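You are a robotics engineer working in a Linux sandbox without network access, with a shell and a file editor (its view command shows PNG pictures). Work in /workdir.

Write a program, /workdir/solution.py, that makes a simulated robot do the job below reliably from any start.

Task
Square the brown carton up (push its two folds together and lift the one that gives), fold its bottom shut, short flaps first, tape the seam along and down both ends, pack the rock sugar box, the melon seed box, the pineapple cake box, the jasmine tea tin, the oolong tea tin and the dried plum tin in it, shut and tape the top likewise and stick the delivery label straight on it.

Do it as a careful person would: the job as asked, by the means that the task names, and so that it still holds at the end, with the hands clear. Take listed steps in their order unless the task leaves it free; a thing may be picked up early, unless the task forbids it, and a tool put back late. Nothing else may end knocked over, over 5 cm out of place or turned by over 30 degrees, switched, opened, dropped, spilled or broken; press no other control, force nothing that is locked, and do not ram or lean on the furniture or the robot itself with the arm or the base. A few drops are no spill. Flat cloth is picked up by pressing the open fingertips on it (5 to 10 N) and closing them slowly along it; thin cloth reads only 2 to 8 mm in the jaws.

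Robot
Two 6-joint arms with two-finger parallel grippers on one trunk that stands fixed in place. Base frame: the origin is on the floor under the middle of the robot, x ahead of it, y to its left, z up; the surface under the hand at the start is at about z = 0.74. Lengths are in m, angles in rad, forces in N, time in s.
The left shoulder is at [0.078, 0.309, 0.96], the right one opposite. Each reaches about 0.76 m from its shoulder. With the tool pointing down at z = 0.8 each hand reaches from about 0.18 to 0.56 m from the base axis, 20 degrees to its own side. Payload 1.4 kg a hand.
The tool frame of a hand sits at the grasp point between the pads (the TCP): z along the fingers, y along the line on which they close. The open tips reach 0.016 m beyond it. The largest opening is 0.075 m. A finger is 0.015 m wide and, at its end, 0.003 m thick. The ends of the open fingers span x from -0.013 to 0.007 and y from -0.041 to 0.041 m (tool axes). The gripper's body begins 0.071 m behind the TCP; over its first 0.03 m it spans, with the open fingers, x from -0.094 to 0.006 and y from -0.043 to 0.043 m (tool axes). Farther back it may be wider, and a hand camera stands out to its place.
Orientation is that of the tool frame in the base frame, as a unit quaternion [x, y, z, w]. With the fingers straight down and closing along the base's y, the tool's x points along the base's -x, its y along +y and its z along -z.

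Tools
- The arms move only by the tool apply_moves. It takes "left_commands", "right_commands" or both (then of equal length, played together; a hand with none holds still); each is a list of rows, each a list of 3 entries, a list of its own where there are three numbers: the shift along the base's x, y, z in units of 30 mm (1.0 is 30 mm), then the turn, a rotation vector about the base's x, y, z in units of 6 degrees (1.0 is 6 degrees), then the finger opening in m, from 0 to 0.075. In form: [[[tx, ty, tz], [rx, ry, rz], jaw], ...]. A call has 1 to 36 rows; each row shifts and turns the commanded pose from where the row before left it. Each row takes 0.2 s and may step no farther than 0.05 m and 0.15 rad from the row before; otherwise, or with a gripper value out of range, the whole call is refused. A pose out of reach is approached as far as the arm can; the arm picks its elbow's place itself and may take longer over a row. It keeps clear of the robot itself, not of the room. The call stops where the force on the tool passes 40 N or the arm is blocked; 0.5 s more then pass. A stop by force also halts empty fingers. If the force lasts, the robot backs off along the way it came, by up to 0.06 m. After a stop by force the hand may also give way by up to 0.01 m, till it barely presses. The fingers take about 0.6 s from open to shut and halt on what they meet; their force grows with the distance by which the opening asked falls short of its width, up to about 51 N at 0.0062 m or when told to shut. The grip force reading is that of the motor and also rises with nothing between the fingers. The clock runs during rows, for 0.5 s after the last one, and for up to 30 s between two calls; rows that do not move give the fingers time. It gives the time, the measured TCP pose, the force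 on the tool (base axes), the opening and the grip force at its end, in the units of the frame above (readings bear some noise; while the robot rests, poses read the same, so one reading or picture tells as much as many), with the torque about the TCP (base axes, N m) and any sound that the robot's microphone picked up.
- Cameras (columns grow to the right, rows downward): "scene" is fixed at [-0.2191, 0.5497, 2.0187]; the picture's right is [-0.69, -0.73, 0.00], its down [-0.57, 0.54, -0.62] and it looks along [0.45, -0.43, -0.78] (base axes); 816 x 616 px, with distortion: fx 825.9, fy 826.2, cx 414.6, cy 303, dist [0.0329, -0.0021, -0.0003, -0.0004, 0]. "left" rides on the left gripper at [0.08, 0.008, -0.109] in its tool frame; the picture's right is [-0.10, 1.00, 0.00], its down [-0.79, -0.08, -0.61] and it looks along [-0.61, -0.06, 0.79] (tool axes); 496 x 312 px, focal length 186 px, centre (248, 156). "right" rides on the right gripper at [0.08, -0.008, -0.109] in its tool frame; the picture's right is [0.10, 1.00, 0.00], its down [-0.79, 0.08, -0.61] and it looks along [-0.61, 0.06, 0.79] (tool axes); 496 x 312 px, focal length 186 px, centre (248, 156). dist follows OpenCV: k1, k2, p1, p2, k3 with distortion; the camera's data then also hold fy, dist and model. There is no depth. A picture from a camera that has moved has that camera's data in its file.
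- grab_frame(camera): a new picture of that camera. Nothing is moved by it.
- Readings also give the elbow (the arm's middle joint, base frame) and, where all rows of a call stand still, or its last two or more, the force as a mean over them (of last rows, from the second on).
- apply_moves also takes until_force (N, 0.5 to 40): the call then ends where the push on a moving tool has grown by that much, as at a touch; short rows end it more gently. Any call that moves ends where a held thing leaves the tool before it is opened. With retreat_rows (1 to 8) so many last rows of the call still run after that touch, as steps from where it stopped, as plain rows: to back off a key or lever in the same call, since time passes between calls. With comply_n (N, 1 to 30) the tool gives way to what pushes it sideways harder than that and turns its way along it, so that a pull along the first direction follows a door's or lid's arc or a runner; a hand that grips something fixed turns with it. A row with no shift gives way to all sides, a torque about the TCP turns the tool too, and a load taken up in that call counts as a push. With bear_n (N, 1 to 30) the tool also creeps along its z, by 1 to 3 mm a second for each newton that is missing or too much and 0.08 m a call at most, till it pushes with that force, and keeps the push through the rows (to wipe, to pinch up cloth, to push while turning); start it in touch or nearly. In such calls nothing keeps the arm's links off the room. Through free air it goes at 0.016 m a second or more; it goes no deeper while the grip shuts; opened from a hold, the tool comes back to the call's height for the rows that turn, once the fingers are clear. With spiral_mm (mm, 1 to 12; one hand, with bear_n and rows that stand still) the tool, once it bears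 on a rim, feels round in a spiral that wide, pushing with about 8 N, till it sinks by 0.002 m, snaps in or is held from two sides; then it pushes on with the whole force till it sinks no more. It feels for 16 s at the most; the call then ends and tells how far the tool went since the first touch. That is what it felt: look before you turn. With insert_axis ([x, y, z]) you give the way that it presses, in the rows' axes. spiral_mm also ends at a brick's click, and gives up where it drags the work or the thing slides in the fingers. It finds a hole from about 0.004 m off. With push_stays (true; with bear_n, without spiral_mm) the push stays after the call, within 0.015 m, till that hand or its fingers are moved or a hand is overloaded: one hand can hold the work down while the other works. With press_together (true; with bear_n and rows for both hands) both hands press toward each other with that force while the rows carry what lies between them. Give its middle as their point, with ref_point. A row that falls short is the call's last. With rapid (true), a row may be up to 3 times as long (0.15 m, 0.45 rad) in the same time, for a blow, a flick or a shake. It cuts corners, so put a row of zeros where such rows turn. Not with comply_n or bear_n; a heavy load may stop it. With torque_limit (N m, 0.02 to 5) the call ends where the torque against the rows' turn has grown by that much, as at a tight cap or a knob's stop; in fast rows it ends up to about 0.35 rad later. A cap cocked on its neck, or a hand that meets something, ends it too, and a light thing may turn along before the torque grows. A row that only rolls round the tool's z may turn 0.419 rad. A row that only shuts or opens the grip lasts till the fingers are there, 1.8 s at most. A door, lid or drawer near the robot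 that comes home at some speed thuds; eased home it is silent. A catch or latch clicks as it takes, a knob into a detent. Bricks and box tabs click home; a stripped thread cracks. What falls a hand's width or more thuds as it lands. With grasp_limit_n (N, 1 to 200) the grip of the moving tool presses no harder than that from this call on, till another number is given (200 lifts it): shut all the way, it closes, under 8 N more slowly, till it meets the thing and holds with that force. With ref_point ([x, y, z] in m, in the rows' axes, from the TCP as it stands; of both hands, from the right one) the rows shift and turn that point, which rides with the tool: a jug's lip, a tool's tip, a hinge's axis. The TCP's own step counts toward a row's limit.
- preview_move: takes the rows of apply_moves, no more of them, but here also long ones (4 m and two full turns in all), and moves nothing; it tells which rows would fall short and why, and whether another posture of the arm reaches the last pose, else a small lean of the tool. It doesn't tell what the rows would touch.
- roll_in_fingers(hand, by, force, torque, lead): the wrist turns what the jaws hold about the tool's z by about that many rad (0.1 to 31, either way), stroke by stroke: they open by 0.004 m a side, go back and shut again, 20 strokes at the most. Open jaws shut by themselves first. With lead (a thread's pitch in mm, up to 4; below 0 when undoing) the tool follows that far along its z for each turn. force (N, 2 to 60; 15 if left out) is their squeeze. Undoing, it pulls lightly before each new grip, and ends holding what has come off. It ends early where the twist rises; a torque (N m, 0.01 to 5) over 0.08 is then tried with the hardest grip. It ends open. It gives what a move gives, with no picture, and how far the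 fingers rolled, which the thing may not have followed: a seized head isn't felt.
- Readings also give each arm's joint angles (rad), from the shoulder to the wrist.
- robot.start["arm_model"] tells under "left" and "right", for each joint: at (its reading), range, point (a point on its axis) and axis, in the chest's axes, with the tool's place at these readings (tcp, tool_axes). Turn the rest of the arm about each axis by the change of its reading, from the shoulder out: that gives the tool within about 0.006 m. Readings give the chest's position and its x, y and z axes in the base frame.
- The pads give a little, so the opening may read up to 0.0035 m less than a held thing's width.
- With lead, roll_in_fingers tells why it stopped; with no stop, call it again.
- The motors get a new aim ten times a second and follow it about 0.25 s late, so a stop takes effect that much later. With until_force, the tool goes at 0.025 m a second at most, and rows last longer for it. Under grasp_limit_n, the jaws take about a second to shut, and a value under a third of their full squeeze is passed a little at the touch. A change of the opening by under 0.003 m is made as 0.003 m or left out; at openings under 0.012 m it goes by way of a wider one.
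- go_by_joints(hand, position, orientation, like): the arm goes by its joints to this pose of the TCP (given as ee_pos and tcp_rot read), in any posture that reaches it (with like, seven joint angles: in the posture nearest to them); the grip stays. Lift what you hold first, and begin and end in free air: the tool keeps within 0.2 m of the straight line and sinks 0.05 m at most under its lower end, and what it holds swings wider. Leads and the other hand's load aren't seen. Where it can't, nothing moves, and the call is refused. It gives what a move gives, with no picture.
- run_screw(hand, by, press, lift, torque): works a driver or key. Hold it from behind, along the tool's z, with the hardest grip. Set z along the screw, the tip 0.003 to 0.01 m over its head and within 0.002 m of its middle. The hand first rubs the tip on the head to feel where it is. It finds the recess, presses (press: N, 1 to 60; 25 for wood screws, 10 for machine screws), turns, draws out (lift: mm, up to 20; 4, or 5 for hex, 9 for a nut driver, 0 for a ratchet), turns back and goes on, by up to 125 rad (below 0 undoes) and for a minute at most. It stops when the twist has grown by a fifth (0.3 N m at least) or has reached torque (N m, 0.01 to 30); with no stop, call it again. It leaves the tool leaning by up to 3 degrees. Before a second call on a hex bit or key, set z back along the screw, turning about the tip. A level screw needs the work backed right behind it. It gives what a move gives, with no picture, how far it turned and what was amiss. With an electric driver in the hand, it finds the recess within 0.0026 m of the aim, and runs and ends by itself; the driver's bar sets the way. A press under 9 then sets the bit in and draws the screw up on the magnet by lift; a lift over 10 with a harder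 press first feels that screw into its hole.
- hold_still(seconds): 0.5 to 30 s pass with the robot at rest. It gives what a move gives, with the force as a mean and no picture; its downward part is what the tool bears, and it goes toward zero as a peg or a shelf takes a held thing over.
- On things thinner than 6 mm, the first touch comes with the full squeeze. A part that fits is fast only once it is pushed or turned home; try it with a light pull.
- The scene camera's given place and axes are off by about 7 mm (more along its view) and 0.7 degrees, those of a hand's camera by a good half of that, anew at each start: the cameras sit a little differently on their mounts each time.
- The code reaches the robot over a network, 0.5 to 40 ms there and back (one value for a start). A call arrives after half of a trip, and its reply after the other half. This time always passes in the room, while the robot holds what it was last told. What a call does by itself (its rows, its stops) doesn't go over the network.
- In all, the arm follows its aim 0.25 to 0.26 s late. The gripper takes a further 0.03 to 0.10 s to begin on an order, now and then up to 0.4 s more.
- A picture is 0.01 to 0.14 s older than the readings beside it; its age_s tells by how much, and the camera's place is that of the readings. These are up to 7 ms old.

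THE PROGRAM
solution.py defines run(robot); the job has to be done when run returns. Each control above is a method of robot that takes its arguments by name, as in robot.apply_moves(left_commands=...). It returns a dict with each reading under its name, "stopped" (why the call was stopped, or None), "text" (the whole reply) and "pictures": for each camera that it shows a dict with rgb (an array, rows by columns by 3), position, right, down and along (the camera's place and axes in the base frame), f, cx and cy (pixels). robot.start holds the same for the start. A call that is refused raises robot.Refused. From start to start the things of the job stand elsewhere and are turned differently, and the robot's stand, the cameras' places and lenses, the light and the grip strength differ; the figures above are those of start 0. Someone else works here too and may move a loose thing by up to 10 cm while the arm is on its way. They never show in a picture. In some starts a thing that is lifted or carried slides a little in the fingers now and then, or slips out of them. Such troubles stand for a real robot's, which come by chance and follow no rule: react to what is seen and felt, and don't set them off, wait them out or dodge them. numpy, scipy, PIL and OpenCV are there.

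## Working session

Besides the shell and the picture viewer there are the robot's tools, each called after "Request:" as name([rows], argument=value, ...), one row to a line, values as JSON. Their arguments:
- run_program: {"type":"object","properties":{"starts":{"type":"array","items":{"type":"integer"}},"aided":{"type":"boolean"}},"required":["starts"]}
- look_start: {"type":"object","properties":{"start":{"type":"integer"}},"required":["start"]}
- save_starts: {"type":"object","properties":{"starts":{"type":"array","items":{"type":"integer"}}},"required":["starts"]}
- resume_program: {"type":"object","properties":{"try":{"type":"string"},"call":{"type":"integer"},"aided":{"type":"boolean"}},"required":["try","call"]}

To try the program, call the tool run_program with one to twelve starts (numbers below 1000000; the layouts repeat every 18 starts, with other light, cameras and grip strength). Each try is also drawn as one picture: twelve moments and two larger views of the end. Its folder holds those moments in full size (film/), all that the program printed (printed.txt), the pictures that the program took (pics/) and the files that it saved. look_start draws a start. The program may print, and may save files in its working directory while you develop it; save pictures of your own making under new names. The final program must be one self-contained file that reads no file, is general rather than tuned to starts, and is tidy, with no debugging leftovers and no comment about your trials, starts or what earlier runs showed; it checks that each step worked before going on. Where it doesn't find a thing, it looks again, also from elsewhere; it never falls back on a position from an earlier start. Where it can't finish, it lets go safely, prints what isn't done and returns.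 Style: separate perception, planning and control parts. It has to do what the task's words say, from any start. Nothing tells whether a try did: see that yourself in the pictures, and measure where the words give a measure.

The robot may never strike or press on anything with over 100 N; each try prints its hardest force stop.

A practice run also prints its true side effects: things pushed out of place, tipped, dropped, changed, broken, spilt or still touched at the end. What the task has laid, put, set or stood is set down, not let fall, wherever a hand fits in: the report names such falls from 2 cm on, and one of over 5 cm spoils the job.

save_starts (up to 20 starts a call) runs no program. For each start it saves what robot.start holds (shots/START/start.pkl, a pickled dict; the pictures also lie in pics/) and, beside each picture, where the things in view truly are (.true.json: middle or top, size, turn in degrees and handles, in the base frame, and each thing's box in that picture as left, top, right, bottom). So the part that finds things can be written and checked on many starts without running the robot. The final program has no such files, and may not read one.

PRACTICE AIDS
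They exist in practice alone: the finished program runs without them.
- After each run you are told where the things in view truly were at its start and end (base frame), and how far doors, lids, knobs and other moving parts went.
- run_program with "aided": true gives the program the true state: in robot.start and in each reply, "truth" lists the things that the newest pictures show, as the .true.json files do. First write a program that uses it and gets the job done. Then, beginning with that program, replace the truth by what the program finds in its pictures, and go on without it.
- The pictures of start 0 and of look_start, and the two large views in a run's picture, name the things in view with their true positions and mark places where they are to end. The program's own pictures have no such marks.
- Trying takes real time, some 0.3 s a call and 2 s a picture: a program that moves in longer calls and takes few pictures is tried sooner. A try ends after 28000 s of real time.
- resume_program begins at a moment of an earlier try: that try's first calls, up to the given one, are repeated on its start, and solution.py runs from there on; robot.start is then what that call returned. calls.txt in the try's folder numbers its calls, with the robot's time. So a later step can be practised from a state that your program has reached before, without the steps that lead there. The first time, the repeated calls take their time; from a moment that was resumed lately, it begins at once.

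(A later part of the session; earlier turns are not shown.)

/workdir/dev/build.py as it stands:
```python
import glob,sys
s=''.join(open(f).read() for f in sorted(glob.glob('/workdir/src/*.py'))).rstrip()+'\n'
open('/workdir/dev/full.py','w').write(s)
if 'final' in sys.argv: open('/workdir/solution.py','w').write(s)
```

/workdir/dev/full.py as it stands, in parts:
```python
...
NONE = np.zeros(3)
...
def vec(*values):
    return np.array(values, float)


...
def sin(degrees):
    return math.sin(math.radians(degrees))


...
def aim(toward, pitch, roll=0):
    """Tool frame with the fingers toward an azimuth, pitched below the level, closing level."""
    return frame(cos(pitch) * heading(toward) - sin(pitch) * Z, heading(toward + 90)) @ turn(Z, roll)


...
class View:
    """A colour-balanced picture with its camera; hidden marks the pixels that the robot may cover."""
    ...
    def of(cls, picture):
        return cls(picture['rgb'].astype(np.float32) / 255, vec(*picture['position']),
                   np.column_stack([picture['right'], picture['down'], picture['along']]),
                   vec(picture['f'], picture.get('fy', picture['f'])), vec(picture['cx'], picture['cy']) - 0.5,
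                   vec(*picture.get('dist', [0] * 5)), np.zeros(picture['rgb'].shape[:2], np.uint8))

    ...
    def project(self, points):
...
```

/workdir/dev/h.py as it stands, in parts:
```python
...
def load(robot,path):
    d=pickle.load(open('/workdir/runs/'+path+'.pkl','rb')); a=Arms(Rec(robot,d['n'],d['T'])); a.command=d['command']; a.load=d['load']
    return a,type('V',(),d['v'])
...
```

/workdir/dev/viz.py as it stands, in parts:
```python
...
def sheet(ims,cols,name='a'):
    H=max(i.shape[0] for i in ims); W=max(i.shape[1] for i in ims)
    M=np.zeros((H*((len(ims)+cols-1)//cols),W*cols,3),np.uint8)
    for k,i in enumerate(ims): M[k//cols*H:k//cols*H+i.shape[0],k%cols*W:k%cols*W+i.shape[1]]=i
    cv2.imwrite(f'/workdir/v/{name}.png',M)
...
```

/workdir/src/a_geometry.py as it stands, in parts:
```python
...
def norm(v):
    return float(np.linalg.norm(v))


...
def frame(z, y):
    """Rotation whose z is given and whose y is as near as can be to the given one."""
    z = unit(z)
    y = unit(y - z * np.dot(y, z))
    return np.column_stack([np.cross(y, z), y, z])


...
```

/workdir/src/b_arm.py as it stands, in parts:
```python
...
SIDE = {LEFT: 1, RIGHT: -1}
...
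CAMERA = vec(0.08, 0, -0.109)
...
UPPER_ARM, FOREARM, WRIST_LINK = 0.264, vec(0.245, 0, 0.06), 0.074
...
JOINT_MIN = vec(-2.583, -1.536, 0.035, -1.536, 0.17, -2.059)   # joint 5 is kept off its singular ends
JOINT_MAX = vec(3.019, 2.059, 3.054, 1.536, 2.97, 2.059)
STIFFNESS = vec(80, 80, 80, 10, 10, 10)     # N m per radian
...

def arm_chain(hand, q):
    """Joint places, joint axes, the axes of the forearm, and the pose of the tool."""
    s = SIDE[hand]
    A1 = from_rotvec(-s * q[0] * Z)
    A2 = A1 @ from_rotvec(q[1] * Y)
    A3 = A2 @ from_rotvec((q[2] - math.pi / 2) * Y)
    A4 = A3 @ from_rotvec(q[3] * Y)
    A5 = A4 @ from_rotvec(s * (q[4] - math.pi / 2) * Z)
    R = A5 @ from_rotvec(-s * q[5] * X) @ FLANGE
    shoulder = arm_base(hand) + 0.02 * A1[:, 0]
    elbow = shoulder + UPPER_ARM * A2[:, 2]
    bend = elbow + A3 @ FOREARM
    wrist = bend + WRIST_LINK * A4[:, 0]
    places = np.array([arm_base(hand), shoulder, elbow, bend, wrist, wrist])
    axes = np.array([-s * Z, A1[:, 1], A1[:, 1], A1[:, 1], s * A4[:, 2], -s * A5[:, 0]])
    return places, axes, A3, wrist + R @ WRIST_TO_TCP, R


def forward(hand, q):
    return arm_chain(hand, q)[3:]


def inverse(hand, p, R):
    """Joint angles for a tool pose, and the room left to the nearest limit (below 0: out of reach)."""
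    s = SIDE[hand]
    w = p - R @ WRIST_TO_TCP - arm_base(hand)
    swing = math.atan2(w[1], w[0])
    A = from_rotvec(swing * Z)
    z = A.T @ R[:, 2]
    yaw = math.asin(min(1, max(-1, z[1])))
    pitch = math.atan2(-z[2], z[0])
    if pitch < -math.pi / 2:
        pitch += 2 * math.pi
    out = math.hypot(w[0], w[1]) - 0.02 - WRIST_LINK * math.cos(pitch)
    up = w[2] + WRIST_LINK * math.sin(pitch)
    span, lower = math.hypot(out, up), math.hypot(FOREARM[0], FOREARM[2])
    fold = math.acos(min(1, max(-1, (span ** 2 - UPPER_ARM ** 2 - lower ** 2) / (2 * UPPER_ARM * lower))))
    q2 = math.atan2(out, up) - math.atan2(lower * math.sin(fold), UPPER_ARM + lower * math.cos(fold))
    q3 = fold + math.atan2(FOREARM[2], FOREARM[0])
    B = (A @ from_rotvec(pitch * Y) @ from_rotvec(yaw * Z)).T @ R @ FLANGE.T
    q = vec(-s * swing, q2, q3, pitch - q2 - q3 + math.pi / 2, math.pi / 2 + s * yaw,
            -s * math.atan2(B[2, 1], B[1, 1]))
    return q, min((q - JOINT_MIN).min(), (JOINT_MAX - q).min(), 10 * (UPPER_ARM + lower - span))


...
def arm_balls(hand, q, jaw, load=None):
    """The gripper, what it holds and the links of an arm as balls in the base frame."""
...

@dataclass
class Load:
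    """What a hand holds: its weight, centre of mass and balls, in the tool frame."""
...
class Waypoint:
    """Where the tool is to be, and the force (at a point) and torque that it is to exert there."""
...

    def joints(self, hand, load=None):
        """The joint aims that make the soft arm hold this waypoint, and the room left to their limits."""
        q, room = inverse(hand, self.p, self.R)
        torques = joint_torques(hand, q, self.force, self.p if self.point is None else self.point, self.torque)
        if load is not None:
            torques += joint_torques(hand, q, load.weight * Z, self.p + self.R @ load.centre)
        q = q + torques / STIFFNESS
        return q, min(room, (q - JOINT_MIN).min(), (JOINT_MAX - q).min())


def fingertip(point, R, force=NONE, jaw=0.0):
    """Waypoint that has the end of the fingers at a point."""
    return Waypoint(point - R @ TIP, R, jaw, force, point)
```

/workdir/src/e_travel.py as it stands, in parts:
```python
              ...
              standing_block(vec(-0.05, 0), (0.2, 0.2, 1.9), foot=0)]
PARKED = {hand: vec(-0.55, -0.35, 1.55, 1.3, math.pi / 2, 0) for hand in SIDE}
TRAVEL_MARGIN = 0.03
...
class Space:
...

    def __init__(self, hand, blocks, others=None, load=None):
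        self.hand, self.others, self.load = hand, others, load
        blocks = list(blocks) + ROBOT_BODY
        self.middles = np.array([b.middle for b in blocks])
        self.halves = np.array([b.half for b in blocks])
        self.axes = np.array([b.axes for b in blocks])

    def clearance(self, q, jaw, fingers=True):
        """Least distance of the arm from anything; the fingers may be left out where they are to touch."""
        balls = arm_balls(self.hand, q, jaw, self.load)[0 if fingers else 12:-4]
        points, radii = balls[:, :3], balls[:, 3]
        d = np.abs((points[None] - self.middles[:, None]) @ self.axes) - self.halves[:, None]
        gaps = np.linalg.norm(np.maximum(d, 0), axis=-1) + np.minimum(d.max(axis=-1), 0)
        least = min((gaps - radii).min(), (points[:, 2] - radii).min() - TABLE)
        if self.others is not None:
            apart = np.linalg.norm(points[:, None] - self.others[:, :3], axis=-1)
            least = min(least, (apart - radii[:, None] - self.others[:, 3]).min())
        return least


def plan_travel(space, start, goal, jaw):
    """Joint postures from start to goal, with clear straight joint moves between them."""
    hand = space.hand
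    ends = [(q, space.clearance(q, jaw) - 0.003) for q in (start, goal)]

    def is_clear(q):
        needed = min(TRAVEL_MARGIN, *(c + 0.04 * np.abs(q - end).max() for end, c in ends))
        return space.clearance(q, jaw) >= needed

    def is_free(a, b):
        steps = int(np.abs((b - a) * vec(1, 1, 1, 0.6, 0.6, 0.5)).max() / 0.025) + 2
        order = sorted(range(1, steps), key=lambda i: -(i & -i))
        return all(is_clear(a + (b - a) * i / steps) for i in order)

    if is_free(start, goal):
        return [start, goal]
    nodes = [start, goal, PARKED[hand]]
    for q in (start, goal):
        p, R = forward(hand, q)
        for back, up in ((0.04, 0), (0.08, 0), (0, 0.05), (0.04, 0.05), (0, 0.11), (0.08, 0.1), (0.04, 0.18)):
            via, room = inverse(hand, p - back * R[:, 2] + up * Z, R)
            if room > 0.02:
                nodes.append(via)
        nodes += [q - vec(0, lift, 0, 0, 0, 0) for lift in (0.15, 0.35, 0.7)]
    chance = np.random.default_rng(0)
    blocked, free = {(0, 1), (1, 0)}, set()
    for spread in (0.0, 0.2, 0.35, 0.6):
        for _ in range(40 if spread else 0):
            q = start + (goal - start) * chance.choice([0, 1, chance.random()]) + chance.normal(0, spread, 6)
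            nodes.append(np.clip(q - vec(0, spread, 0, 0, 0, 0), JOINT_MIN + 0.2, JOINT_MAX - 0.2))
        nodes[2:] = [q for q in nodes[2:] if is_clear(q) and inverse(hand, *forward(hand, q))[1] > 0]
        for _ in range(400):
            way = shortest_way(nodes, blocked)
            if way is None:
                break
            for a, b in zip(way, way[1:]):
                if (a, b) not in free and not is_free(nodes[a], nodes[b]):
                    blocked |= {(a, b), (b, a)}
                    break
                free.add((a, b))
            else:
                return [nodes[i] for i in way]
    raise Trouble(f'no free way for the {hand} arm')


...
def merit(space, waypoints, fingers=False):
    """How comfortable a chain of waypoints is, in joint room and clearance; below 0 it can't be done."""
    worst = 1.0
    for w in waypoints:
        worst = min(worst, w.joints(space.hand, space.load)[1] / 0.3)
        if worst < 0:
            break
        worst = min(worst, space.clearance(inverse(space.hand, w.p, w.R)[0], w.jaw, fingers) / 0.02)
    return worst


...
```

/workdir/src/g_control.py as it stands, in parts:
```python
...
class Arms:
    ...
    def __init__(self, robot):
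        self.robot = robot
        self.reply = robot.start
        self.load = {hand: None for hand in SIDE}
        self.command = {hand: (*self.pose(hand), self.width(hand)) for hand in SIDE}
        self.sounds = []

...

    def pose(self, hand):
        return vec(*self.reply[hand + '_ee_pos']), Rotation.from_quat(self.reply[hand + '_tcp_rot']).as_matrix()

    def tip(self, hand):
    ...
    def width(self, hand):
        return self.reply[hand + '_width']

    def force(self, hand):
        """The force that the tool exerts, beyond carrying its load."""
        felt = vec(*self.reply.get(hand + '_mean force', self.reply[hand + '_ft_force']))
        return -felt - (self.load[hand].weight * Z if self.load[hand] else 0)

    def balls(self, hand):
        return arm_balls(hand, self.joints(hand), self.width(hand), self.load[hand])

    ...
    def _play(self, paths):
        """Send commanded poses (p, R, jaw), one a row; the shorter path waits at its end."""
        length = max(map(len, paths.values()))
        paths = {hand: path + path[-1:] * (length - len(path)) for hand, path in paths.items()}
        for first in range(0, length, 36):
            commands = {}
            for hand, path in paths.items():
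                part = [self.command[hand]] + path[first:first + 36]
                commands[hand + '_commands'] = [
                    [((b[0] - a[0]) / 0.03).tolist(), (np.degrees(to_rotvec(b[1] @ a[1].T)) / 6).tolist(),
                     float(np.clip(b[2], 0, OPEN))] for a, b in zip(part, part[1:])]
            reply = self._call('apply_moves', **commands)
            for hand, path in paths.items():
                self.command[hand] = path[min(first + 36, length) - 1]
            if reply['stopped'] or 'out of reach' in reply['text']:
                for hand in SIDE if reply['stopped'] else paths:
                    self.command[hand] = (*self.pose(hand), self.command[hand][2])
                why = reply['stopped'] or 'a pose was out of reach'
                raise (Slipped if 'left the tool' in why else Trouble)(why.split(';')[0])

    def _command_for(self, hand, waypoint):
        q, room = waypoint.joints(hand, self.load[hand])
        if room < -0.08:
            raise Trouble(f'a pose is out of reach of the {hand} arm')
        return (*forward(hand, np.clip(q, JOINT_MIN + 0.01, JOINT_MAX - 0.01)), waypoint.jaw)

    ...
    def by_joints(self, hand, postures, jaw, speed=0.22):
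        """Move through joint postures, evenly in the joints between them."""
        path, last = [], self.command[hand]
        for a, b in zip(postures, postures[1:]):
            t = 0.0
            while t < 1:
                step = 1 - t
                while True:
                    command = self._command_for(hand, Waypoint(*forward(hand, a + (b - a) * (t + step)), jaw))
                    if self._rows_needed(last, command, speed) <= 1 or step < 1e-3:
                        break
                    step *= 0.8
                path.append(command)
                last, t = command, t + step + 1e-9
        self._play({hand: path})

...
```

View /workdir/v/a.png

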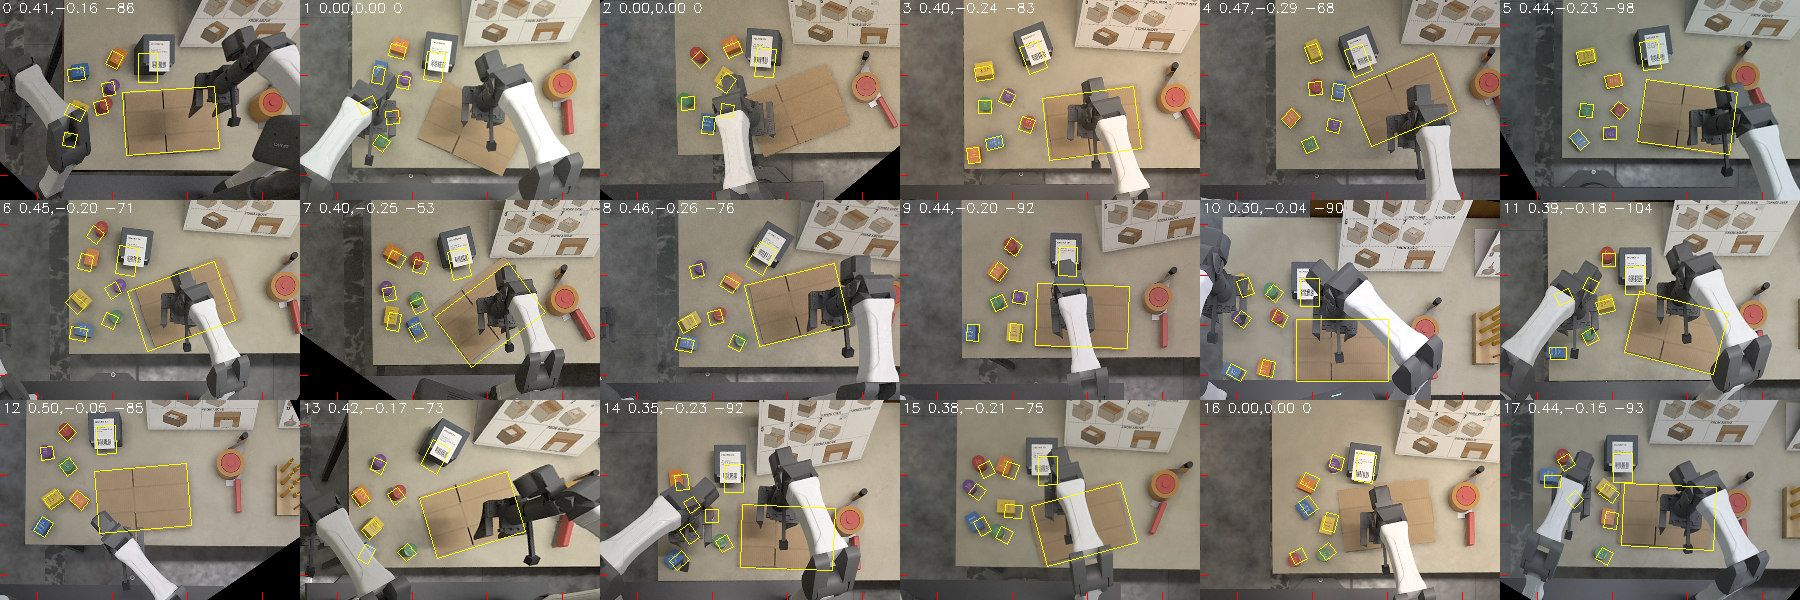

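```bash
cd /workdir; for r in 016 020 024 025 027 031; do echo "#### $r"; cat runs/${r}_start0/solution.py; done
```

```text
#### 016
import sys; sys.path.insert(0,'/workdir/dev')
from lib import *
def run(robot):
    b=Bot(Counted(robot))
    c=b.truth['brown carton']; yaw=c['yaw']
    e=V(np.cos(rad(yaw)),np.sin(rad(yaw)),0); A=V(*c['centre'])-0.11*e; A[2]=TABLE; B=A+0.22*e; C=A+0.37*e
    RL=lean(e,32,10); J=0; RR=lean(-e,0,20)
    b.play(left=b.jline('left',A-0.012*e+0.15*Z,lean(e,35,25),J),right=b.jline('right',C+0.03*e+0.15*Z,lean(-e,0,15),J))
    b.play(left=b.line('left',A-0.022*e+0.07*Z,RL),right=b.line('right',C+0.025*e+0.05*Z,RR))
    b.play(left=dense(b,'left',[tip('left',A-0.012*e,RL,-3*Z,J)],step=0.01),right=dense(b,'right',[tip('right',C+0.02*e,RR,-2*Z,J)],step=0.01)); tl=tipof(b,'left'); tr=tipof(b,'right'); print(tl-A,tr-C)
    b.play(right=dense(b,'right',[tip('right',C+0.02*e+(tr[2]-TABLE+0.004)*Z,RR,0*Z,J)],n=2))
    b.play(right=dense(b,'right',[tip('right',C+(tr[2]-TABLE+0.004)*Z,RR,-3*e,J)],n=3))
    c=b.truth['brown carton']; yaw=c['yaw']
    e=V(np.cos(rad(yaw)),np.sin(rad(yaw)),0); A=V(*c['centre'])-0.11*e; A[2]=TABLE; B=A+0.22*e
    off=tipof(b,'right')-(B+0.15*e); print('off',off)
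    for th,Fr in ((0,15),(2,27),(6,28),(10,27),(15,25),(20,22),(30,15),(40,12),(50,10),(60,10),(70,10),(80,10),(90,10),(100,8),(110,6),(120,5),(130,4),(140,3)):
        r=np.cos(rad(th))*e+np.sin(rad(th))*Z; tg=np.cos(rad(th))*Z-np.sin(rad(th))*e
        C=B+0.15*r; F=-Fr*r+min(2.7,th*0.2)*tg
        R=lean(e,np.interp(th,[20,90],[0,25]),np.interp(th,[0,90],[20,25]))
        t=C+R@RR.T@(off-0.012*Z)
        Fl=max(0,-F@e)
        if th==0: t=C+off
        elif th<10: t=C+off-0.012*Z*th/10
        if th<=90: L=dense(b,'left',[tip('left',tl,RL,-(3+Fl/3)*Z+Fl*e*0.7,J)],n=5)
        elif th==100: L=b.line('left',tl-0.12*e+0.16*Z,lean(e,45,20),n=5)
        else: L=None
        if th==100: b.play(left=L); L=None
        ok=b.play(left=L,right=dense(b,'right',[tip('right',t,R,F,J)],n=5))
        c=b.truth['brown carton']
        print(th,b.force('left'),b.force('right'),((tipof(b,'right')-t)*1000).round(),c['centre'],c['yaw'],c['tilt'],b.truth['brown carton left wall']['now'])
        if th in (20,90,140): b.grab('scene'); b.grab('right')
        if th in (120,): b.v=(A,e); b.go('left',n=1); checkpoint(b,'a')
        if not ok: break
    p,R=b.pose('right')
    b.go('right',p,R,n=4)
    b.go('right',p+0.05*Z+0.04*e,n=6);cart(b)
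    b.go('right',p+0.11*Z+0.15*e,lean(e,0,40),n=8);cart(b)
    b.grab('scene'); b.go('left',n=5); cart(b); checkpoint(b,'b')
#### 020
import sys; sys.path.insert(0,'/workdir/dev')
from lib import *
def run(robot):
    b=restore(robot,'018_start0/b')
    c=b.truth['brown carton']; yaw=c['yaw']
    e=V(np.cos(rad(yaw)),np.sin(rad(yaw)),0); f=np.cross(Z,e); M=V(*c['centre']); M[2]=TABLE+0.078
    G=V(*b.truth['brown carton back wall']['centre'])-0.107*f-0.02*e
    g=45; z=np.cos(rad(g))*f+np.sin(rad(g))*e; R0=frame(z,Z); R=rot(-e,rad(22))@R0
    b.play(right=b.jline('right',V(0.35,-0.42,1.0),aim(0,70)),left=b.line('left',b.cmd['left'][0]+V(0,0.06,0.03)))
    P0=G-0.05*R[:,2]-0.012*Z
    b.play(left=b.jline('left',P0-0.06*e+0.04*Z-0.01*f,R,0.06)); b.go('left',P0); b.show('left'); b.grab('left')
    b.go('left',G); b.go('left',jaw=0,n=4); b.show('left'); cart(b); b.grab('left')
    off=G-M
    for k in np.linspace(0,1,5)[1:]:
        Q=rot(-e,rad(90*k)); c=M-0.02*f*k; c[2]=TABLE+0.078*np.cos(k*np.pi/2)+0.127*np.sin(k*np.pi/2)+0.012
        b.go('left',c+Q@off,Q@R0,step=0.02); b.show('left'); cart(b)
    b.grab('scene')
    b.go('left',b.cmd['left'][0]-0.02*Z,n=4); b.show('left'); cart(b)
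    b.go('left',jaw=0.04,n=4); cart(b)
    p,R=b.cmd['left']; b.go('left',p+0.05*Z-0.07*e); b.grab('scene'); b.go('left',n=1); cart(b)
    checkpoint(b,'b')
#### 024
import sys; sys.path.insert(0,'/workdir/dev')
from lib import *
def run(robot):
    b=restore(robot,'020_start0/b'); T=b.truth
    c=T['brown carton']; e=hd(c['yaw']); f=np.cross(Z,e); M=V(*c['centre'])
    G=M-0.06*e; G[2]=0.967
    R=frame(np.cos(rad(40))*-Z+np.sin(rad(40))*e,f)
    b.play(left=b.jline('left',G+0.06*Z-0.03*e,R,0.05)); b.go('left',G); b.go('left',jaw=0,n=4)
    b.go('left',*press('left',G,R,-3*Z),n=3); print(state(b)); b.go('left',n=1); checkpoint(b,'a')
    c=T['brown carton']; e=hd(c['yaw']); f=np.cross(Z,e); M=V(*c['centre'])
    h='right'; B=M+0.11*e; B[2]=0.913; n=-e
    def key(be,Ft,a,d,r0=0.06):
        r=np.cos(rad(be))*Z+np.sin(rad(be))*n; tg=np.cos(rad(be))*n-np.sin(rad(be))*Z
        return tip(h,B+d*f+r0*r-0.005*tg,lean(n,a,np.interp(be,[40,90],[20,5])),Ft*tg)
    b.play(**{h:b.jline(h,*key(-30,0,30,0.025,0.09))})
    for be,Ft,a,d in ((-20,0,30,.025),(0,1,30,.025),(10,3,30,.025),(20,4,30,.025),(30,5,30,.025),(45,5,25,.025),(60,5,20,.035),(75,5,10,.05),(90,5,5,.05),(110,5,0,.05),(130,5,0,.05),(110,0,0,.05),(90,0,0,.05),(60,0,0,.05),(30,0,0,.05)):
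        b.play(**{h:dense(b,h,[key(be,Ft,a,d)],n=4)}); b.go(h,n=2)
        t=tipof(b,h)-B; F=b.force(h)
        print(be,F,'r',(t@n*1000).round(),(t[2]*1000).round(),(t@f*1000).round(),'M',round(-F@n*t[2]+F[2]*(t@n),2),state(b))
        if be in (45,130): b.grab('scene'); b.grab(h)
    b.go(h,b.cmd[h][0]+0.03*Z-0.1*n,lean(-n,0,45))
    b.grab('scene'); b.go('left',n=1); print(state(b))
    checkpoint(b,'b')
#### 025
import sys; sys.path.insert(0,'/workdir/dev')
from lib import *
def run(robot):
    b=restore(robot,'024_start0/b'); T=b.truth
    c=T['brown carton']; e=hd(c['yaw']); f=np.cross(Z,e); M=V(*c['centre'])
    b.go('left',*b.pose('left'),n=2); b.go('left',jaw=0.04,n=3); b.go('left',b.cmd['left'][0]+0.05*Z-0.05*e)
    h='left'; B=M-0.11*e; B[2]=0.913; n=e
    def key(be,Ft,a,d,r0=0.06):
        r=np.cos(rad(be))*Z+np.sin(rad(be))*n; tg=np.cos(rad(be))*n-np.sin(rad(be))*Z
        return tip(h,B+d*f+r0*r-0.005*tg,lean(n,a,np.interp(be,[40,90],[20,5])),Ft*tg)
    b.play(**{h:b.jline(h,*key(-30,0,30,0.04,0.1))})
    G=M+0.06*e; G[2]=0.967
    R=max((frame(np.cos(rad(40))*-Z-np.sin(rad(40))*e,s*f) for s in (1,-1)),key=lambda R:ik('right',G,R)[1]); print(ik('right',G,R))
    b.play(right=b.jline('right',G+0.06*Z+0.03*e,R,0.05)); b.go('right',G); b.go('right',jaw=0,n=4)
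    b.go('right',*press('right',G,R,-3*Z),n=3); print(state(b))
    for be,Ft,a,d in ((-20,0,30,.04),(0,1,30,.04),(20,4,30,.04),(45,4,25,.04),(75,3,10,.04),(110,3,0,.04),(130,3,0,.04),(90,0,0,.04),(30,0,0,.04)):
        b.play(**{h:dense(b,h,[key(be,Ft,a,d)],n=5)})
        print(be,b.force(h),state(b))
    b.go(h,b.cmd[h][0]+0.08*Z-0.03*n,lean(n,10,45))
    b.grab('scene'); b.go('left',n=1); checkpoint(b,'a')
    c=T['brown carton']; e=hd(c['yaw']); f=np.cross(Z,e); M=V(*c['centre'])
    B=M+0.152*f-0.03*e; B[2]=0.917; n=-f
    def key2(be,Ft,Fr=0):
        r=np.cos(rad(be))*Z+np.sin(rad(be))*n; tg=np.cos(rad(be))*n-np.sin(rad(be))*Z
        R=aim(azim(f)-35,np.interp(be,[0,90],[55,70]))
        t=B+0.055*r-tg*np.interp(be,[0,45],[0.022,0.004])
        return tip(h,t,R,Ft*tg-Fr*r)
    k=key2(-10,0); b.play(left=b.jline(h,k[0]+0.05*Z,k[1])); 
    for be,Ft in ((-10,0),(0,1),(10,4),(20,7),(30,7),(45,6),(60,5),(75,5),(90,5),(95,8)):
        b.play(**{h:dense(b,h,[key2(be,Ft)],n=4)}); b.go(h,n=2)
        print(be,b.force(h),state(b))
    b.grab('scene'); b.go('left',n=1); checkpoint(b,'b')
#### 027
import sys; sys.path.insert(0,'/workdir/dev')
from lib import *
def run(robot):
    b=restore(robot,'026_start0/b'); T=b.truth
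    b.play(**{h:b.line(h,*b.pose(h),n=5) for h in SIDE})
    c=T['brown carton']; e=hd(c['yaw']); f=np.cross(Z,e); M=V(*c['centre'])
    b.play(left=b.line('left',b.cmd['left'][0]+0.03*f+0.05*Z-0.05*e,n=4),right=b.line('right',jaw=0.04,n=4))
    b.go('right',b.cmd['right'][0]+0.06*Z+0.05*e)
    h='right'; B=M+0.11*e; B[2]=0.913; n=-e
    def key(be,Ft,a,d,r0=0.06):
        r=np.cos(rad(be))*Z+np.sin(rad(be))*n; tg=np.cos(rad(be))*n-np.sin(rad(be))*Z
        return tip(h,B+d*f+r0*r-0.005*tg,lean(n,a,np.interp(be,[40,90],[20,5])),Ft*tg)
    k=key(30,0,0,0.05); b.play(right=b.jline(h,k[0]+0.05*Z,k[1],0)); b.play(**{h:dense(b,h,[k])})
    for top,hold in ((125,10),(125,30),(135,6)):
        b.play(**{h:dense(b,h,[key(90,1,0,0.05),key(top,3 if top<135 else 6,0,0.05)],n=4)}); b.go(h,n=2); s=state(b,'RBF')
        b.robot.hold_still(seconds=hold)
        b.play(**{h:dense(b,h,[key(100,0,0,0.05),key(40,0,0,0.05)],n=2)}); b.go(h,n=3); print(hold,s,state(b,'RBF')[-8:])
    b.go(h,b.cmd[h][0]+0.08*Z-0.03*n,lean(n,10,45))
    b.go('left',n=1); checkpoint(b,'a')
    c=T['brown carton']; e=hd(c['yaw']); f=np.cross(Z,e); M=V(*c['centre']); M[2]=0.917
    def key2(h,be,Ft,r0=0.056):
        B,n=(M+0.152*f,-f) if h=='left' else (M,f)
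        r=np.cos(rad(be))*Z+np.sin(rad(be))*n; tg=np.cos(rad(be))*n-np.sin(rad(be))*Z
        R=aim(azim(e)-15,np.interp(be,[0,90],[35,45])) if h=='left' else aim(azim(f)+40,45)
        return tip(h,B+r0*r-tg*0.006,R,Ft*tg)
    K={h:key2(h,-30,0) for h in SIDE}
    b.play(**{h:b.jline(h,k[0]+0.07*Z,k[1]) for h,k in K.items()}); b.play(**{h:dense(b,h,[k]) for h,k in K.items()})
    for be,Ft in ((0,1),(8,4),(18,8),(30,8),(45,6),(60,5),(75,5),(90,5),(92,8)):
        b.play(**{h:dense(b,h,[key2(h,be,Ft)],n=4) for h in SIDE}); b.go(h,n=2)
        print(be,b.force('left'),b.force('right'),state(b))
    b.grab('scene'); b.grab('left'); b.go('left',n=1); b.v=(M,e,f); checkpoint(b,'b')
#### 031
import sys; sys.path.insert(0,'/workdir/dev')
from lib import *
def run(robot):
    b=restore(robot,'030_start0/a'); h='left'
    M,e,f=cframe(b)
    H=M; ax=-e
    R=aim(azim(e),18); G=H-0.085*e+0.052*Z
    b.play(left=b.jline(h,G-0.06*e+0.05*Z,R,0.04)); b.go(h,G-0.05*e+0.02*Z); b.go(h,G); b.go(h,jaw=0,n=4)
    Q=rot(Z,rad(-65-azim(e))); C=M+0.076*f; C2=V(0.44,-0.13,0.917)
    G=C2+Q@(G-C); H=C2+Q@(H-C); R=Q@R; ax=Q@ax
    b.go(h,G+0.002*Z,R,step=0.01); b.go(h,G,n=2); print(state(b))
    for be,tau in ((0,0),(10,0.3),(20,0.45),(35,0.4),(50,0.3),(65,0.28),(75,0.25)):
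        Q=rot(ax,rad(be))
        b.play(left=dense(b,h,[(*press(h,H+Q@(G-H),Q@R,-6*Z,H,tau*ax),0)],n=4))
    print(be,b.force(h),b.r['left_ft_torque'],b.r['left_width'],state(b))
    b.robot.hold_still(seconds=4)
    Q=rot(ax,rad(45)); b.go(h,H+Q@(G-H),Q@R,n=6); b.go(h,jaw=0.025,n=3)
    b.go(h,b.cmd[h][0]-0.06*e+0.01*Z,step=0.015); print(state(b))
    b.go(h,b.cmd[h][0]+0.07*Z); b.go(h,n=1); checkpoint(b,'a')
    M,e,f=cframe(b); S=M+0.076*f-0.02*e; R=aim(azim(e),42)
    b.play(left=b.jline(h,*tip(h,S+0.08*Z,R,jaw=0.075)))
    for z,F,j in ((0.045,0,.075),(0.035,3,.065),(0.02,8,.05),(0,12,.04),(0,14,.04)):
        b.play(left=dense(b,h,[tip(h,S+z*Z,R,-F*Z,jaw=j)],n=4)); print(b.force(h),state(b))
    b.grab('scene'); b.grab('left'); b.go(h,n=1); checkpoint(b,'b')
```

```bash
cd /workdir; for r in 043 047; do echo "#### $r"; cat runs/${r}_start0/solution.py; done
```

```text
#### 043
import sys; sys.path.insert(0,'/workdir/dev')
from h import *
def squeeze_R(hand,e,lean,fwd,roll=0):
    n=SIDE[hand]*e; f=np.cross(Z,e)
    z=n*sin(lean)+cos(lean)*(-Z*cos(fwd)+f*sin(fwd))
    return frame(z,np.cross(Z,z))@turn(Z,roll)
def cf(a):
    c=a.robot.T['brown carton']; e=heading(c['yaw']); f=np.cross(Z,e); return at_height(vec(*c['centre'])+0.076*f,TABLE),e,f
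def run(robot):
    a=Arms(Rec(robot,330)); grab(a,'scene'); C,e,f=cf(a); print(state(a))
    box=standing_block(C,(0.227,0.156,0.18),azimuth(e))
    def both(P,e,gap,F,lean,fwd,up=0): return {h:fingertip(P-SIDE[h]*e*(0.1165+gap),squeeze_R(h,e,lean,fwd),F*SIDE[h]*e+up*Z) for h in SIDE}
    def go(*ws,speed=0.08): a.follow(speed,2,**{h:[w[h] for w in ws] for h in SIDE})
    P=C+0.16*Z; K=lambda P,e,g,F:{'left':both(P,e,g,F,35,0)['left'],'right':both(P,e,g,F,15,45)['right']}
    for h in SIDE: travel(a,h,K(P+0.04*Z,e,0.02,0)[h],[box]+things(a))
    go(K(P,e,0.015,0),K(P,e,0,4))
    C2=vec(0.43,-0.15,TABLE); y0=azimuth(e)
    go(*[K(P+(C2-C)*t+0.002*Z,heading(y0+(-85-y0)*t),0,4) for t in np.linspace(0,1,8)]); print(state(a))
    e=heading(-85); P=C2+0.16*Z; go(K(P,e,0,4),K(P,e,0.02,0)); C,e,f=cf(a); print(state(a)); 
    G=C-0.056*f+0.092*Z
    go(both(G+0.05*Z,e,0.03,0,50,45),both(G,e,0.015,0,50,45)); save(a,'a')
    go(both(G,e,0,4,50,45))
    def show(t): print(t,state(a,''),a.robot.T['brown carton front wall']['centre'] if 0 else '',*[(a.force(h).round(1),((a.tip(h)-C)@np.array([e,f,Z]).T*1e3).round()) for h in SIDE])
    show('grip')
    for df,z in ((-0.056,0.11),(-0.05,0.135),(-0.05,0.16),(-0.06,0.18),(-0.08,0.19),(-0.104,0.175)):
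        go(both(C+df*f+z*Z,e,0,4,50,45,0.4)); show(z)
    grab(a,'scene')
    E=C-0.076*f
    for el in (100,85,70,55,42,33):
        go(both(E+0.159*(cos(el)*f+sin(el)*Z),e,0,4,50,45,-0.5)); show(el)
    P=E+0.159*(cos(33)*f+sin(33)*Z)
    go(both(P,e,0.02,0,50,45),both(P+0.12*Z-0.05*f,e,0.06,0,50,45)); grab(a,'scene'); show('end'); save(a,'b')
#### 047
import sys; sys.path.insert(0,'/workdir/dev')
from h import *
def squeeze_R(hand,e,lean,fwd):
    n=SIDE[hand]*e; f=np.cross(Z,e)
    z=n*sin(lean)+cos(lean)*(-Z*cos(fwd)+f*sin(fwd))
    R=frame(z,n); return R if R[:,1]@np.cross(Z,z)>0 else frame(z,-n)
def cf(a):
    c=a.robot.T['brown carton']; e=heading(c['yaw']); f=np.cross(Z,e); return at_height(vec(*c['centre'])+0.076*f,TABLE),e,f
def run(robot):
    a,_=load(robot,'043_start0/a'); C,e,f=cf(a)
    def both(P,gap,F,fwd=45,up=0): return {h:fingertip(P-SIDE[h]*e*(0.1165+gap),squeeze_R(h,e,42,fwd),F*SIDE[h]*e+up*Z) for h in SIDE}
    def go(*ws,speed=0.06): a.follow(speed,2,**{h:[w[h] for w in ws]+[ws[-1][h]] for h in SIDE})
    def show(t): print(t,state(a,''),*[((a.force(h)@np.array([e,f,Z]).T).round(1),((a.tip(h)-C)@np.array([e,f,Z]).T*1e3).round()) for h in SIDE])
    G=C+0.112*Z
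    for stage,(back,high,f0) in enumerate(((0.076,0.112,65),(0.067,0.076,60))):
        go(both(G,0.015,0,f0),speed=0.1); go(both(G,0,3,f0),both(G,0,9,f0)); show('grip')
        r=math.hypot(back,high); e0=math.degrees(math.atan2(high,-back)); turn_by=f0-5
        end=C+(0.0 if stage else -0.02)*f; E=end-high*f; P1=E+r*(cos(e0-turn_by)*f+sin(e0-turn_by)*Z)
        go(*[both(at_height(G+(P1-G)*t,TABLE+r*sin(e0-turn_by*t)+0.008),0,9,f0-turn_by*t,0.7) for t in (0.2,0.4,0.6,0.8,1)]); show('air')
        for el in np.linspace(e0-turn_by,e0-90,3):
            P=E+r*(cos(el)*f+sin(el)*Z); go(both(P,0,9,5,-2)); show(round(el))
        go(both(P,0,0,5),both(P,0.015,0,5)); grab(a,'scene'); show('free'); G=P
    go(both(P+0.1*Z,0.05,0,20)); grab(a,'scene'); show('end'); save(a,'a')
```

```bash
cd /workdir; python3 - <<'E'
import re
s=open('src/b_arm.py').read()
s=s.replace('''def arm_chain(hand, q):
    """Joint places, joint axes, the axes of the forearm, and the pose of the tool."""''','''def ideal_chain(hand, q):
    """Joint places, joint axes, the axes of the forearm and the pose of the tool, as the robot reckons them."""''')
s=s.replace('''def forward(hand, q):
    return arm_chain(hand, q)[3:]


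def inverse(hand, p, R):
    """Joint angles for a tool pose, and the room left to the nearest limit (below 0: out of reach)."""''','''def ideal_pose(hand, q):
    return ideal_chain(hand, q)[3:]


def ideal_joints(hand, p, R):
    """Joint angles for a tool pose, and how much farther the arm could stretch."""''')
a=s.index("    return q, min((q - JOINT_MIN).min(), (JOINT_MAX - q).min(), 10 *"); b=s.index('@dataclass\nclass Load')
s=s[:a]+'''    return q, UPPER_ARM + lower - span


def joint_room(q):
    return min((q - JOINT_MIN).min(), (JOINT_MAX - q).min())


def sag(q):
    """How far the joints give under the arm's own weight without the motors reading it."""
    wrist = 1.1 * math.sin(q[1] + q[2] + q[3])
    elbow = wrist + 4.9 * math.sin(q[1] + q[2] - 0.24)
    return vec(0, 0.0014 * (elbow + 9 * math.sin(q[1])), 0.0014 * elbow, 0.0096 * wrist, 0, 0)


FINGER_BALLS = np.array([[-0.003, 0.001, 0.012, 0.004], [-0.007, 0.003, -0.002, 0.007], [-0.003, 0.005, -0.022, 0.009],
                         [-0.025, 0.005, -0.016, 0.009], [-0.005, 0.009, -0.042, 0.011], [-0.03, 0.008, -0.038, 0.012],
                         [-0.055, 0.008, -0.037, 0.011]]
                        + [[x, 0.012, -0.06, 0.013] for x in (-0.005, -0.031, -0.057, -0.083)])
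PALM_BALLS = np.array([[x, y, -0.088, 0.02] for x in (-0.076, -0.044, -0.012) for y in (-0.024, 0, 0.024)]
                      + [[-0.044, 0, -0.125, 0.034], [*CAMERA, 0.02], [0.045, 0, -0.125, 0.012],
                         [0.015, 0, -0.135, 0.012]])
TIP_BALLS = 6


def hand_balls(jaw):
    """The gripper as balls (x, y, z, radius) in the tool frame, the TIP_BALLS of the fingers' ends first."""
    finger = FINGER_BALLS + vec(0, jaw / 2, 0, 0)
    return np.vstack([np.stack([finger, finger * vec(1, -1, 1, 1)], axis=1).reshape(-1, 4), PALM_BALLS])


class Arm:
    """An arm as it truly stands, in terms of the joint angles that its motors read.

    Its errors are six joint offsets and the shift of the tool in a middling posture.
    """

    def __init__(self, hand, errors=(0,) * 9):
        self.hand, self.offsets, self.shift = hand, vec(*errors[:6]), NONE
        middling = vec(0.38, 0.15 * SIDE[hand], 0.82)
        self.shift = middling + errors[6:9] - self.pose(ideal_joints(hand, middling, aim(0, 90))[0])[0]

    def chain(self, q):
        places, axes, forearm, p, R = ideal_chain(self.hand, q + self.offsets + sag(q))
        return places + self.shift, axes, forearm, p + self.shift, R

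    def pose(self, q):
        return self.chain(q)[3:]

    def joints(self, p, R):
        """Joint angles for a tool pose, and the room left to the nearest limit (below 0: out of reach)."""
        q, stretch = ideal_joints(self.hand, p - self.shift, R)
        q = q - self.offsets - sag(q - self.offsets)
        return q, min(joint_room(q), 10 * stretch)

    def aims(self, waypoint, load=None):
        """The joint aims that make the soft arm hold a waypoint, and the room left to their limits."""
        q, room = self.joints(waypoint.p, waypoint.R)
        pushes = [(waypoint.force, waypoint.p if waypoint.point is None else waypoint.point)]
        if load is not None:
            pushes.append((load.weight * Z, waypoint.p + waypoint.R @ load.centre))
        elif not waypoint.force.any() and not waypoint.torque.any():
            return q, room
        places, axes = self.chain(q)[:2]
        moments = sum(np.cross(point - places, force) for force, point in pushes) + waypoint.torque
        q = q + (axes * moments).sum(axis=1) / STIFFNESS
        return q, min(room, joint_room(q))

    def balls(self, q, jaw, load=None):
        """The gripper, what it holds and the links, as balls in the base frame."""
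        (_, shoulder, elbow, bend, wrist, _), axes, forearm, p, R = self.chain(q)
        tool = hand_balls(jaw) if load is None else np.vstack([hand_balls(jaw), load.balls])
        root = elbow + FOREARM[2] * forearm[:, 2]
        links = [[*wrist, 0.04], [*(wrist + 0.058 * SIDE[self.hand] * axes[4]), 0.04], [*bend, 0.045]]
        links += [[*(root + (bend - root) * t), 0.038] for t in (0.8, 0.6, 0.4, 0.2)] + [[*(root + elbow) / 2, 0.06]]
        links += [[*(shoulder + (elbow - shoulder) * t), 0.045] for t in (0.75, 0.5, 0.25)] + [[*shoulder, 0.06]]
        return np.vstack([np.column_stack([p + tool[:, :3] @ R.T, tool[:, 3]]), links])


'''+s[b:]
a=s.index("\n    def joints(self, hand, load=None):"); b=s.index("\n\ndef fingertip")
s=s[:a]+s[b:]
open('src/b_arm.py','w').write(s)

s=open('src/e_travel.py').read()
s=s.replace('''    def __init__(self, hand, blocks, others=None, load=None):
        self.hand, self.others, self.load = hand, others, load''','''    def __init__(self, arm, blocks, others=None, load=None):
        self.arm, self.others, self.load = arm, others, load''')
s=s.replace("arm_balls(self.hand, q, jaw, self.load)[0 if fingers else 12:-4]","self.arm.balls(q, jaw, self.load)[0 if fingers else TIP_BALLS:-4]")
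s=s.replace("hand = space.hand\n","arm = space.arm\n").replace("PARKED[hand]]","PARKED]").replace("PARKED = {hand: vec(-0.55, -0.35, 1.55, 1.3, math.pi / 2, 0) for hand in SIDE}","PARKED = vec(-0.55, -0.35, 1.55, 1.3, math.pi / 2, 0)")
s=s.replace("p, R = forward(hand, q)","p, R = arm.pose(q)").replace("inverse(hand, p - back","arm.joints(p - back").replace("inverse(hand, *forward(hand, q))[1]","arm.joints(*arm.pose(q))[1]").replace("the {hand} arm","the {arm.hand} arm")
s=s.replace("w.joints(space.hand, space.load)","space.arm.aims(w, space.load)").replace("inverse(space.hand, w.p, w.R)","space.arm.joints(w.p, w.R)")
open('src/e_travel.py','w').write(s)

s=open('src/g_control.py').read()
s=s.replace('''        self.load = {hand: None for hand in SIDE}
        self.command = {hand: (*self.pose(hand), self.width(hand)) for hand in SIDE}''','''        self.arm = {hand: Arm(hand) for hand in SIDE}
        self.load = {hand: None for hand in SIDE}
        self.command = {hand: (*self.read_pose(hand), self.width(hand)) for hand in SIDE}''')
s=s.replace('''    def pose(self, hand):
        return vec(*self.reply[hand + '_ee_pos']), Rotation.from_quat(self.reply[hand + '_tcp_rot']).as_matrix()
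''','''    def read_pose(self, hand):
        return vec(*self.reply[hand + '_ee_pos']), Rotation.from_quat(self.reply[hand + '_tcp_rot']).as_matrix()

    def pose(self, hand):
        return self.arm[hand].pose(self.joints(hand))
''')
s=s.replace("arm_balls(hand, self.joints(hand)","self.arm[hand].balls(self.joints(hand)").replace("self.command[hand] = (*self.pose(hand), self.command","self.command[hand] = (*self.read_pose(hand), self.command")
s=s.replace("waypoint.joints(hand, self.load[hand])","self.arm[hand].aims(waypoint, self.load[hand])").replace("(*forward(hand, np.clip","(*ideal_pose(hand, np.clip").replace("Waypoint(*forward(hand, a + (b","Waypoint(*self.arm[hand].pose(a + (b")
open('src/g_control.py','w').write(s)
E
python3 dev/build.py; cat > /tmp/t.py <<'E'
import sys,json,glob; sys.path.insert(0,'/workdir/dev')
from h import *
from viz import sheet
d=pickle.load(open('/workdir/shots/9/start.pkl','rb')); print({k:v for k,v in d.items() if k not in('pictures','text','arm_model')}); print({k:v for k,v in d['pictures']['left'].items() if k!='rgb'})
print([t for t in json.load(open('/workdir/shots/9/pics/000_scene.true.json'))['things'] if 'carton' not in t['name'] and not t['name'].endswith(('box','tin'))])
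D=pickle.load(open('/workdir/runs/051_start0/cal.pkl','rb'))
ims=[]
T={t['name']:t for o in D for t in o['truth']}
for name in ('delivery label',):
    c=vec(*T[name]['centre']); sc=[]
    for o in D[1:]:
        v=View.of(o['pic']); px=v.project(c+vec(0.04,0,-0.03))[0]
        if 60<px[0]<436 and 130<px[1]<260: sc.append((norm(v.position-c),px,v))
    for _,px,v in sorted(sc,key=lambda s:s[0])[:6]:
        im=cv2.getRectSubPix((v.rgb[:,:,::-1]**0.7*255).astype(np.uint8),(170,130),tuple(px)); ims.append(cv2.resize(im[::-1,::-1],None,fx=3,fy=3,interpolation=cv2.INTER_CUBIC))
sheet(ims,3)
E
python3 /tmp/t.py
```

```text
{'stopped': None, 'clock': 0.0, 'left_ee_pos': [0.2938, 0.4166, 0.9974], 'left_tcp_rot': [-0.001, 1.0, 0.006, 0.004], 'left_ft_force': [-0.4, 0.5, -0.4], 'left_ft_torque': [-0.01, 0.01, 0.0], 'left_width': 0.0751, 'left_gripper_force': 0.1, 'left_joint angles': [-0.394, 0.101, 0.0, 1.649, 1.381, 1.58, -0.391], 'left_elbow': [0.1031, 0.3183, 1.2231], 'right_ee_pos': [0.3057, -0.251, 1.0061], 'right_tcp_rot': [0.0, 1.0, 0.003, 0.004], 'right_ft_force': [0.5, -0.2, 0.6], 'right_ft_torque': [0.02, 0.01, -0.01], 'right_width': 0.0751, 'right_gripper_force': 0.1, 'right_joint angles': [0.166, 0.077, 0.0, 1.641, 1.414, 1.567, 0.166], 'right_elbow': [0.1001, -0.293, 1.223], 'chest position': [0.0, -0.0001, 0.96], 'chest axes': [[1.0, 0.0, 0.0], [0.0, 1.0, 0.0], [0.0, 0.0, 1.0]]}
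{'position': array([0.214, 0.423, 1.105]), 'right': array([0.095, 0.995, 0.013]), 'down': array([ 0.783, -0.083,  0.616]), 'along': array([ 0.614, -0.049, -0.788]), 'f': 186.4, 'cx': 248.0, 'cy': 156.0, 'age_s': 0.035}
[{'name': 'delivery label', 'centre': [0.653, -0.222, 0.815], 'size': [0.076, 0.114, 0.0], 'yaw': -92.0, 'tilt': 0, 'foot_top_z': [0.814, 0.816], 'box': [444, 219, 488, 264]}]
```

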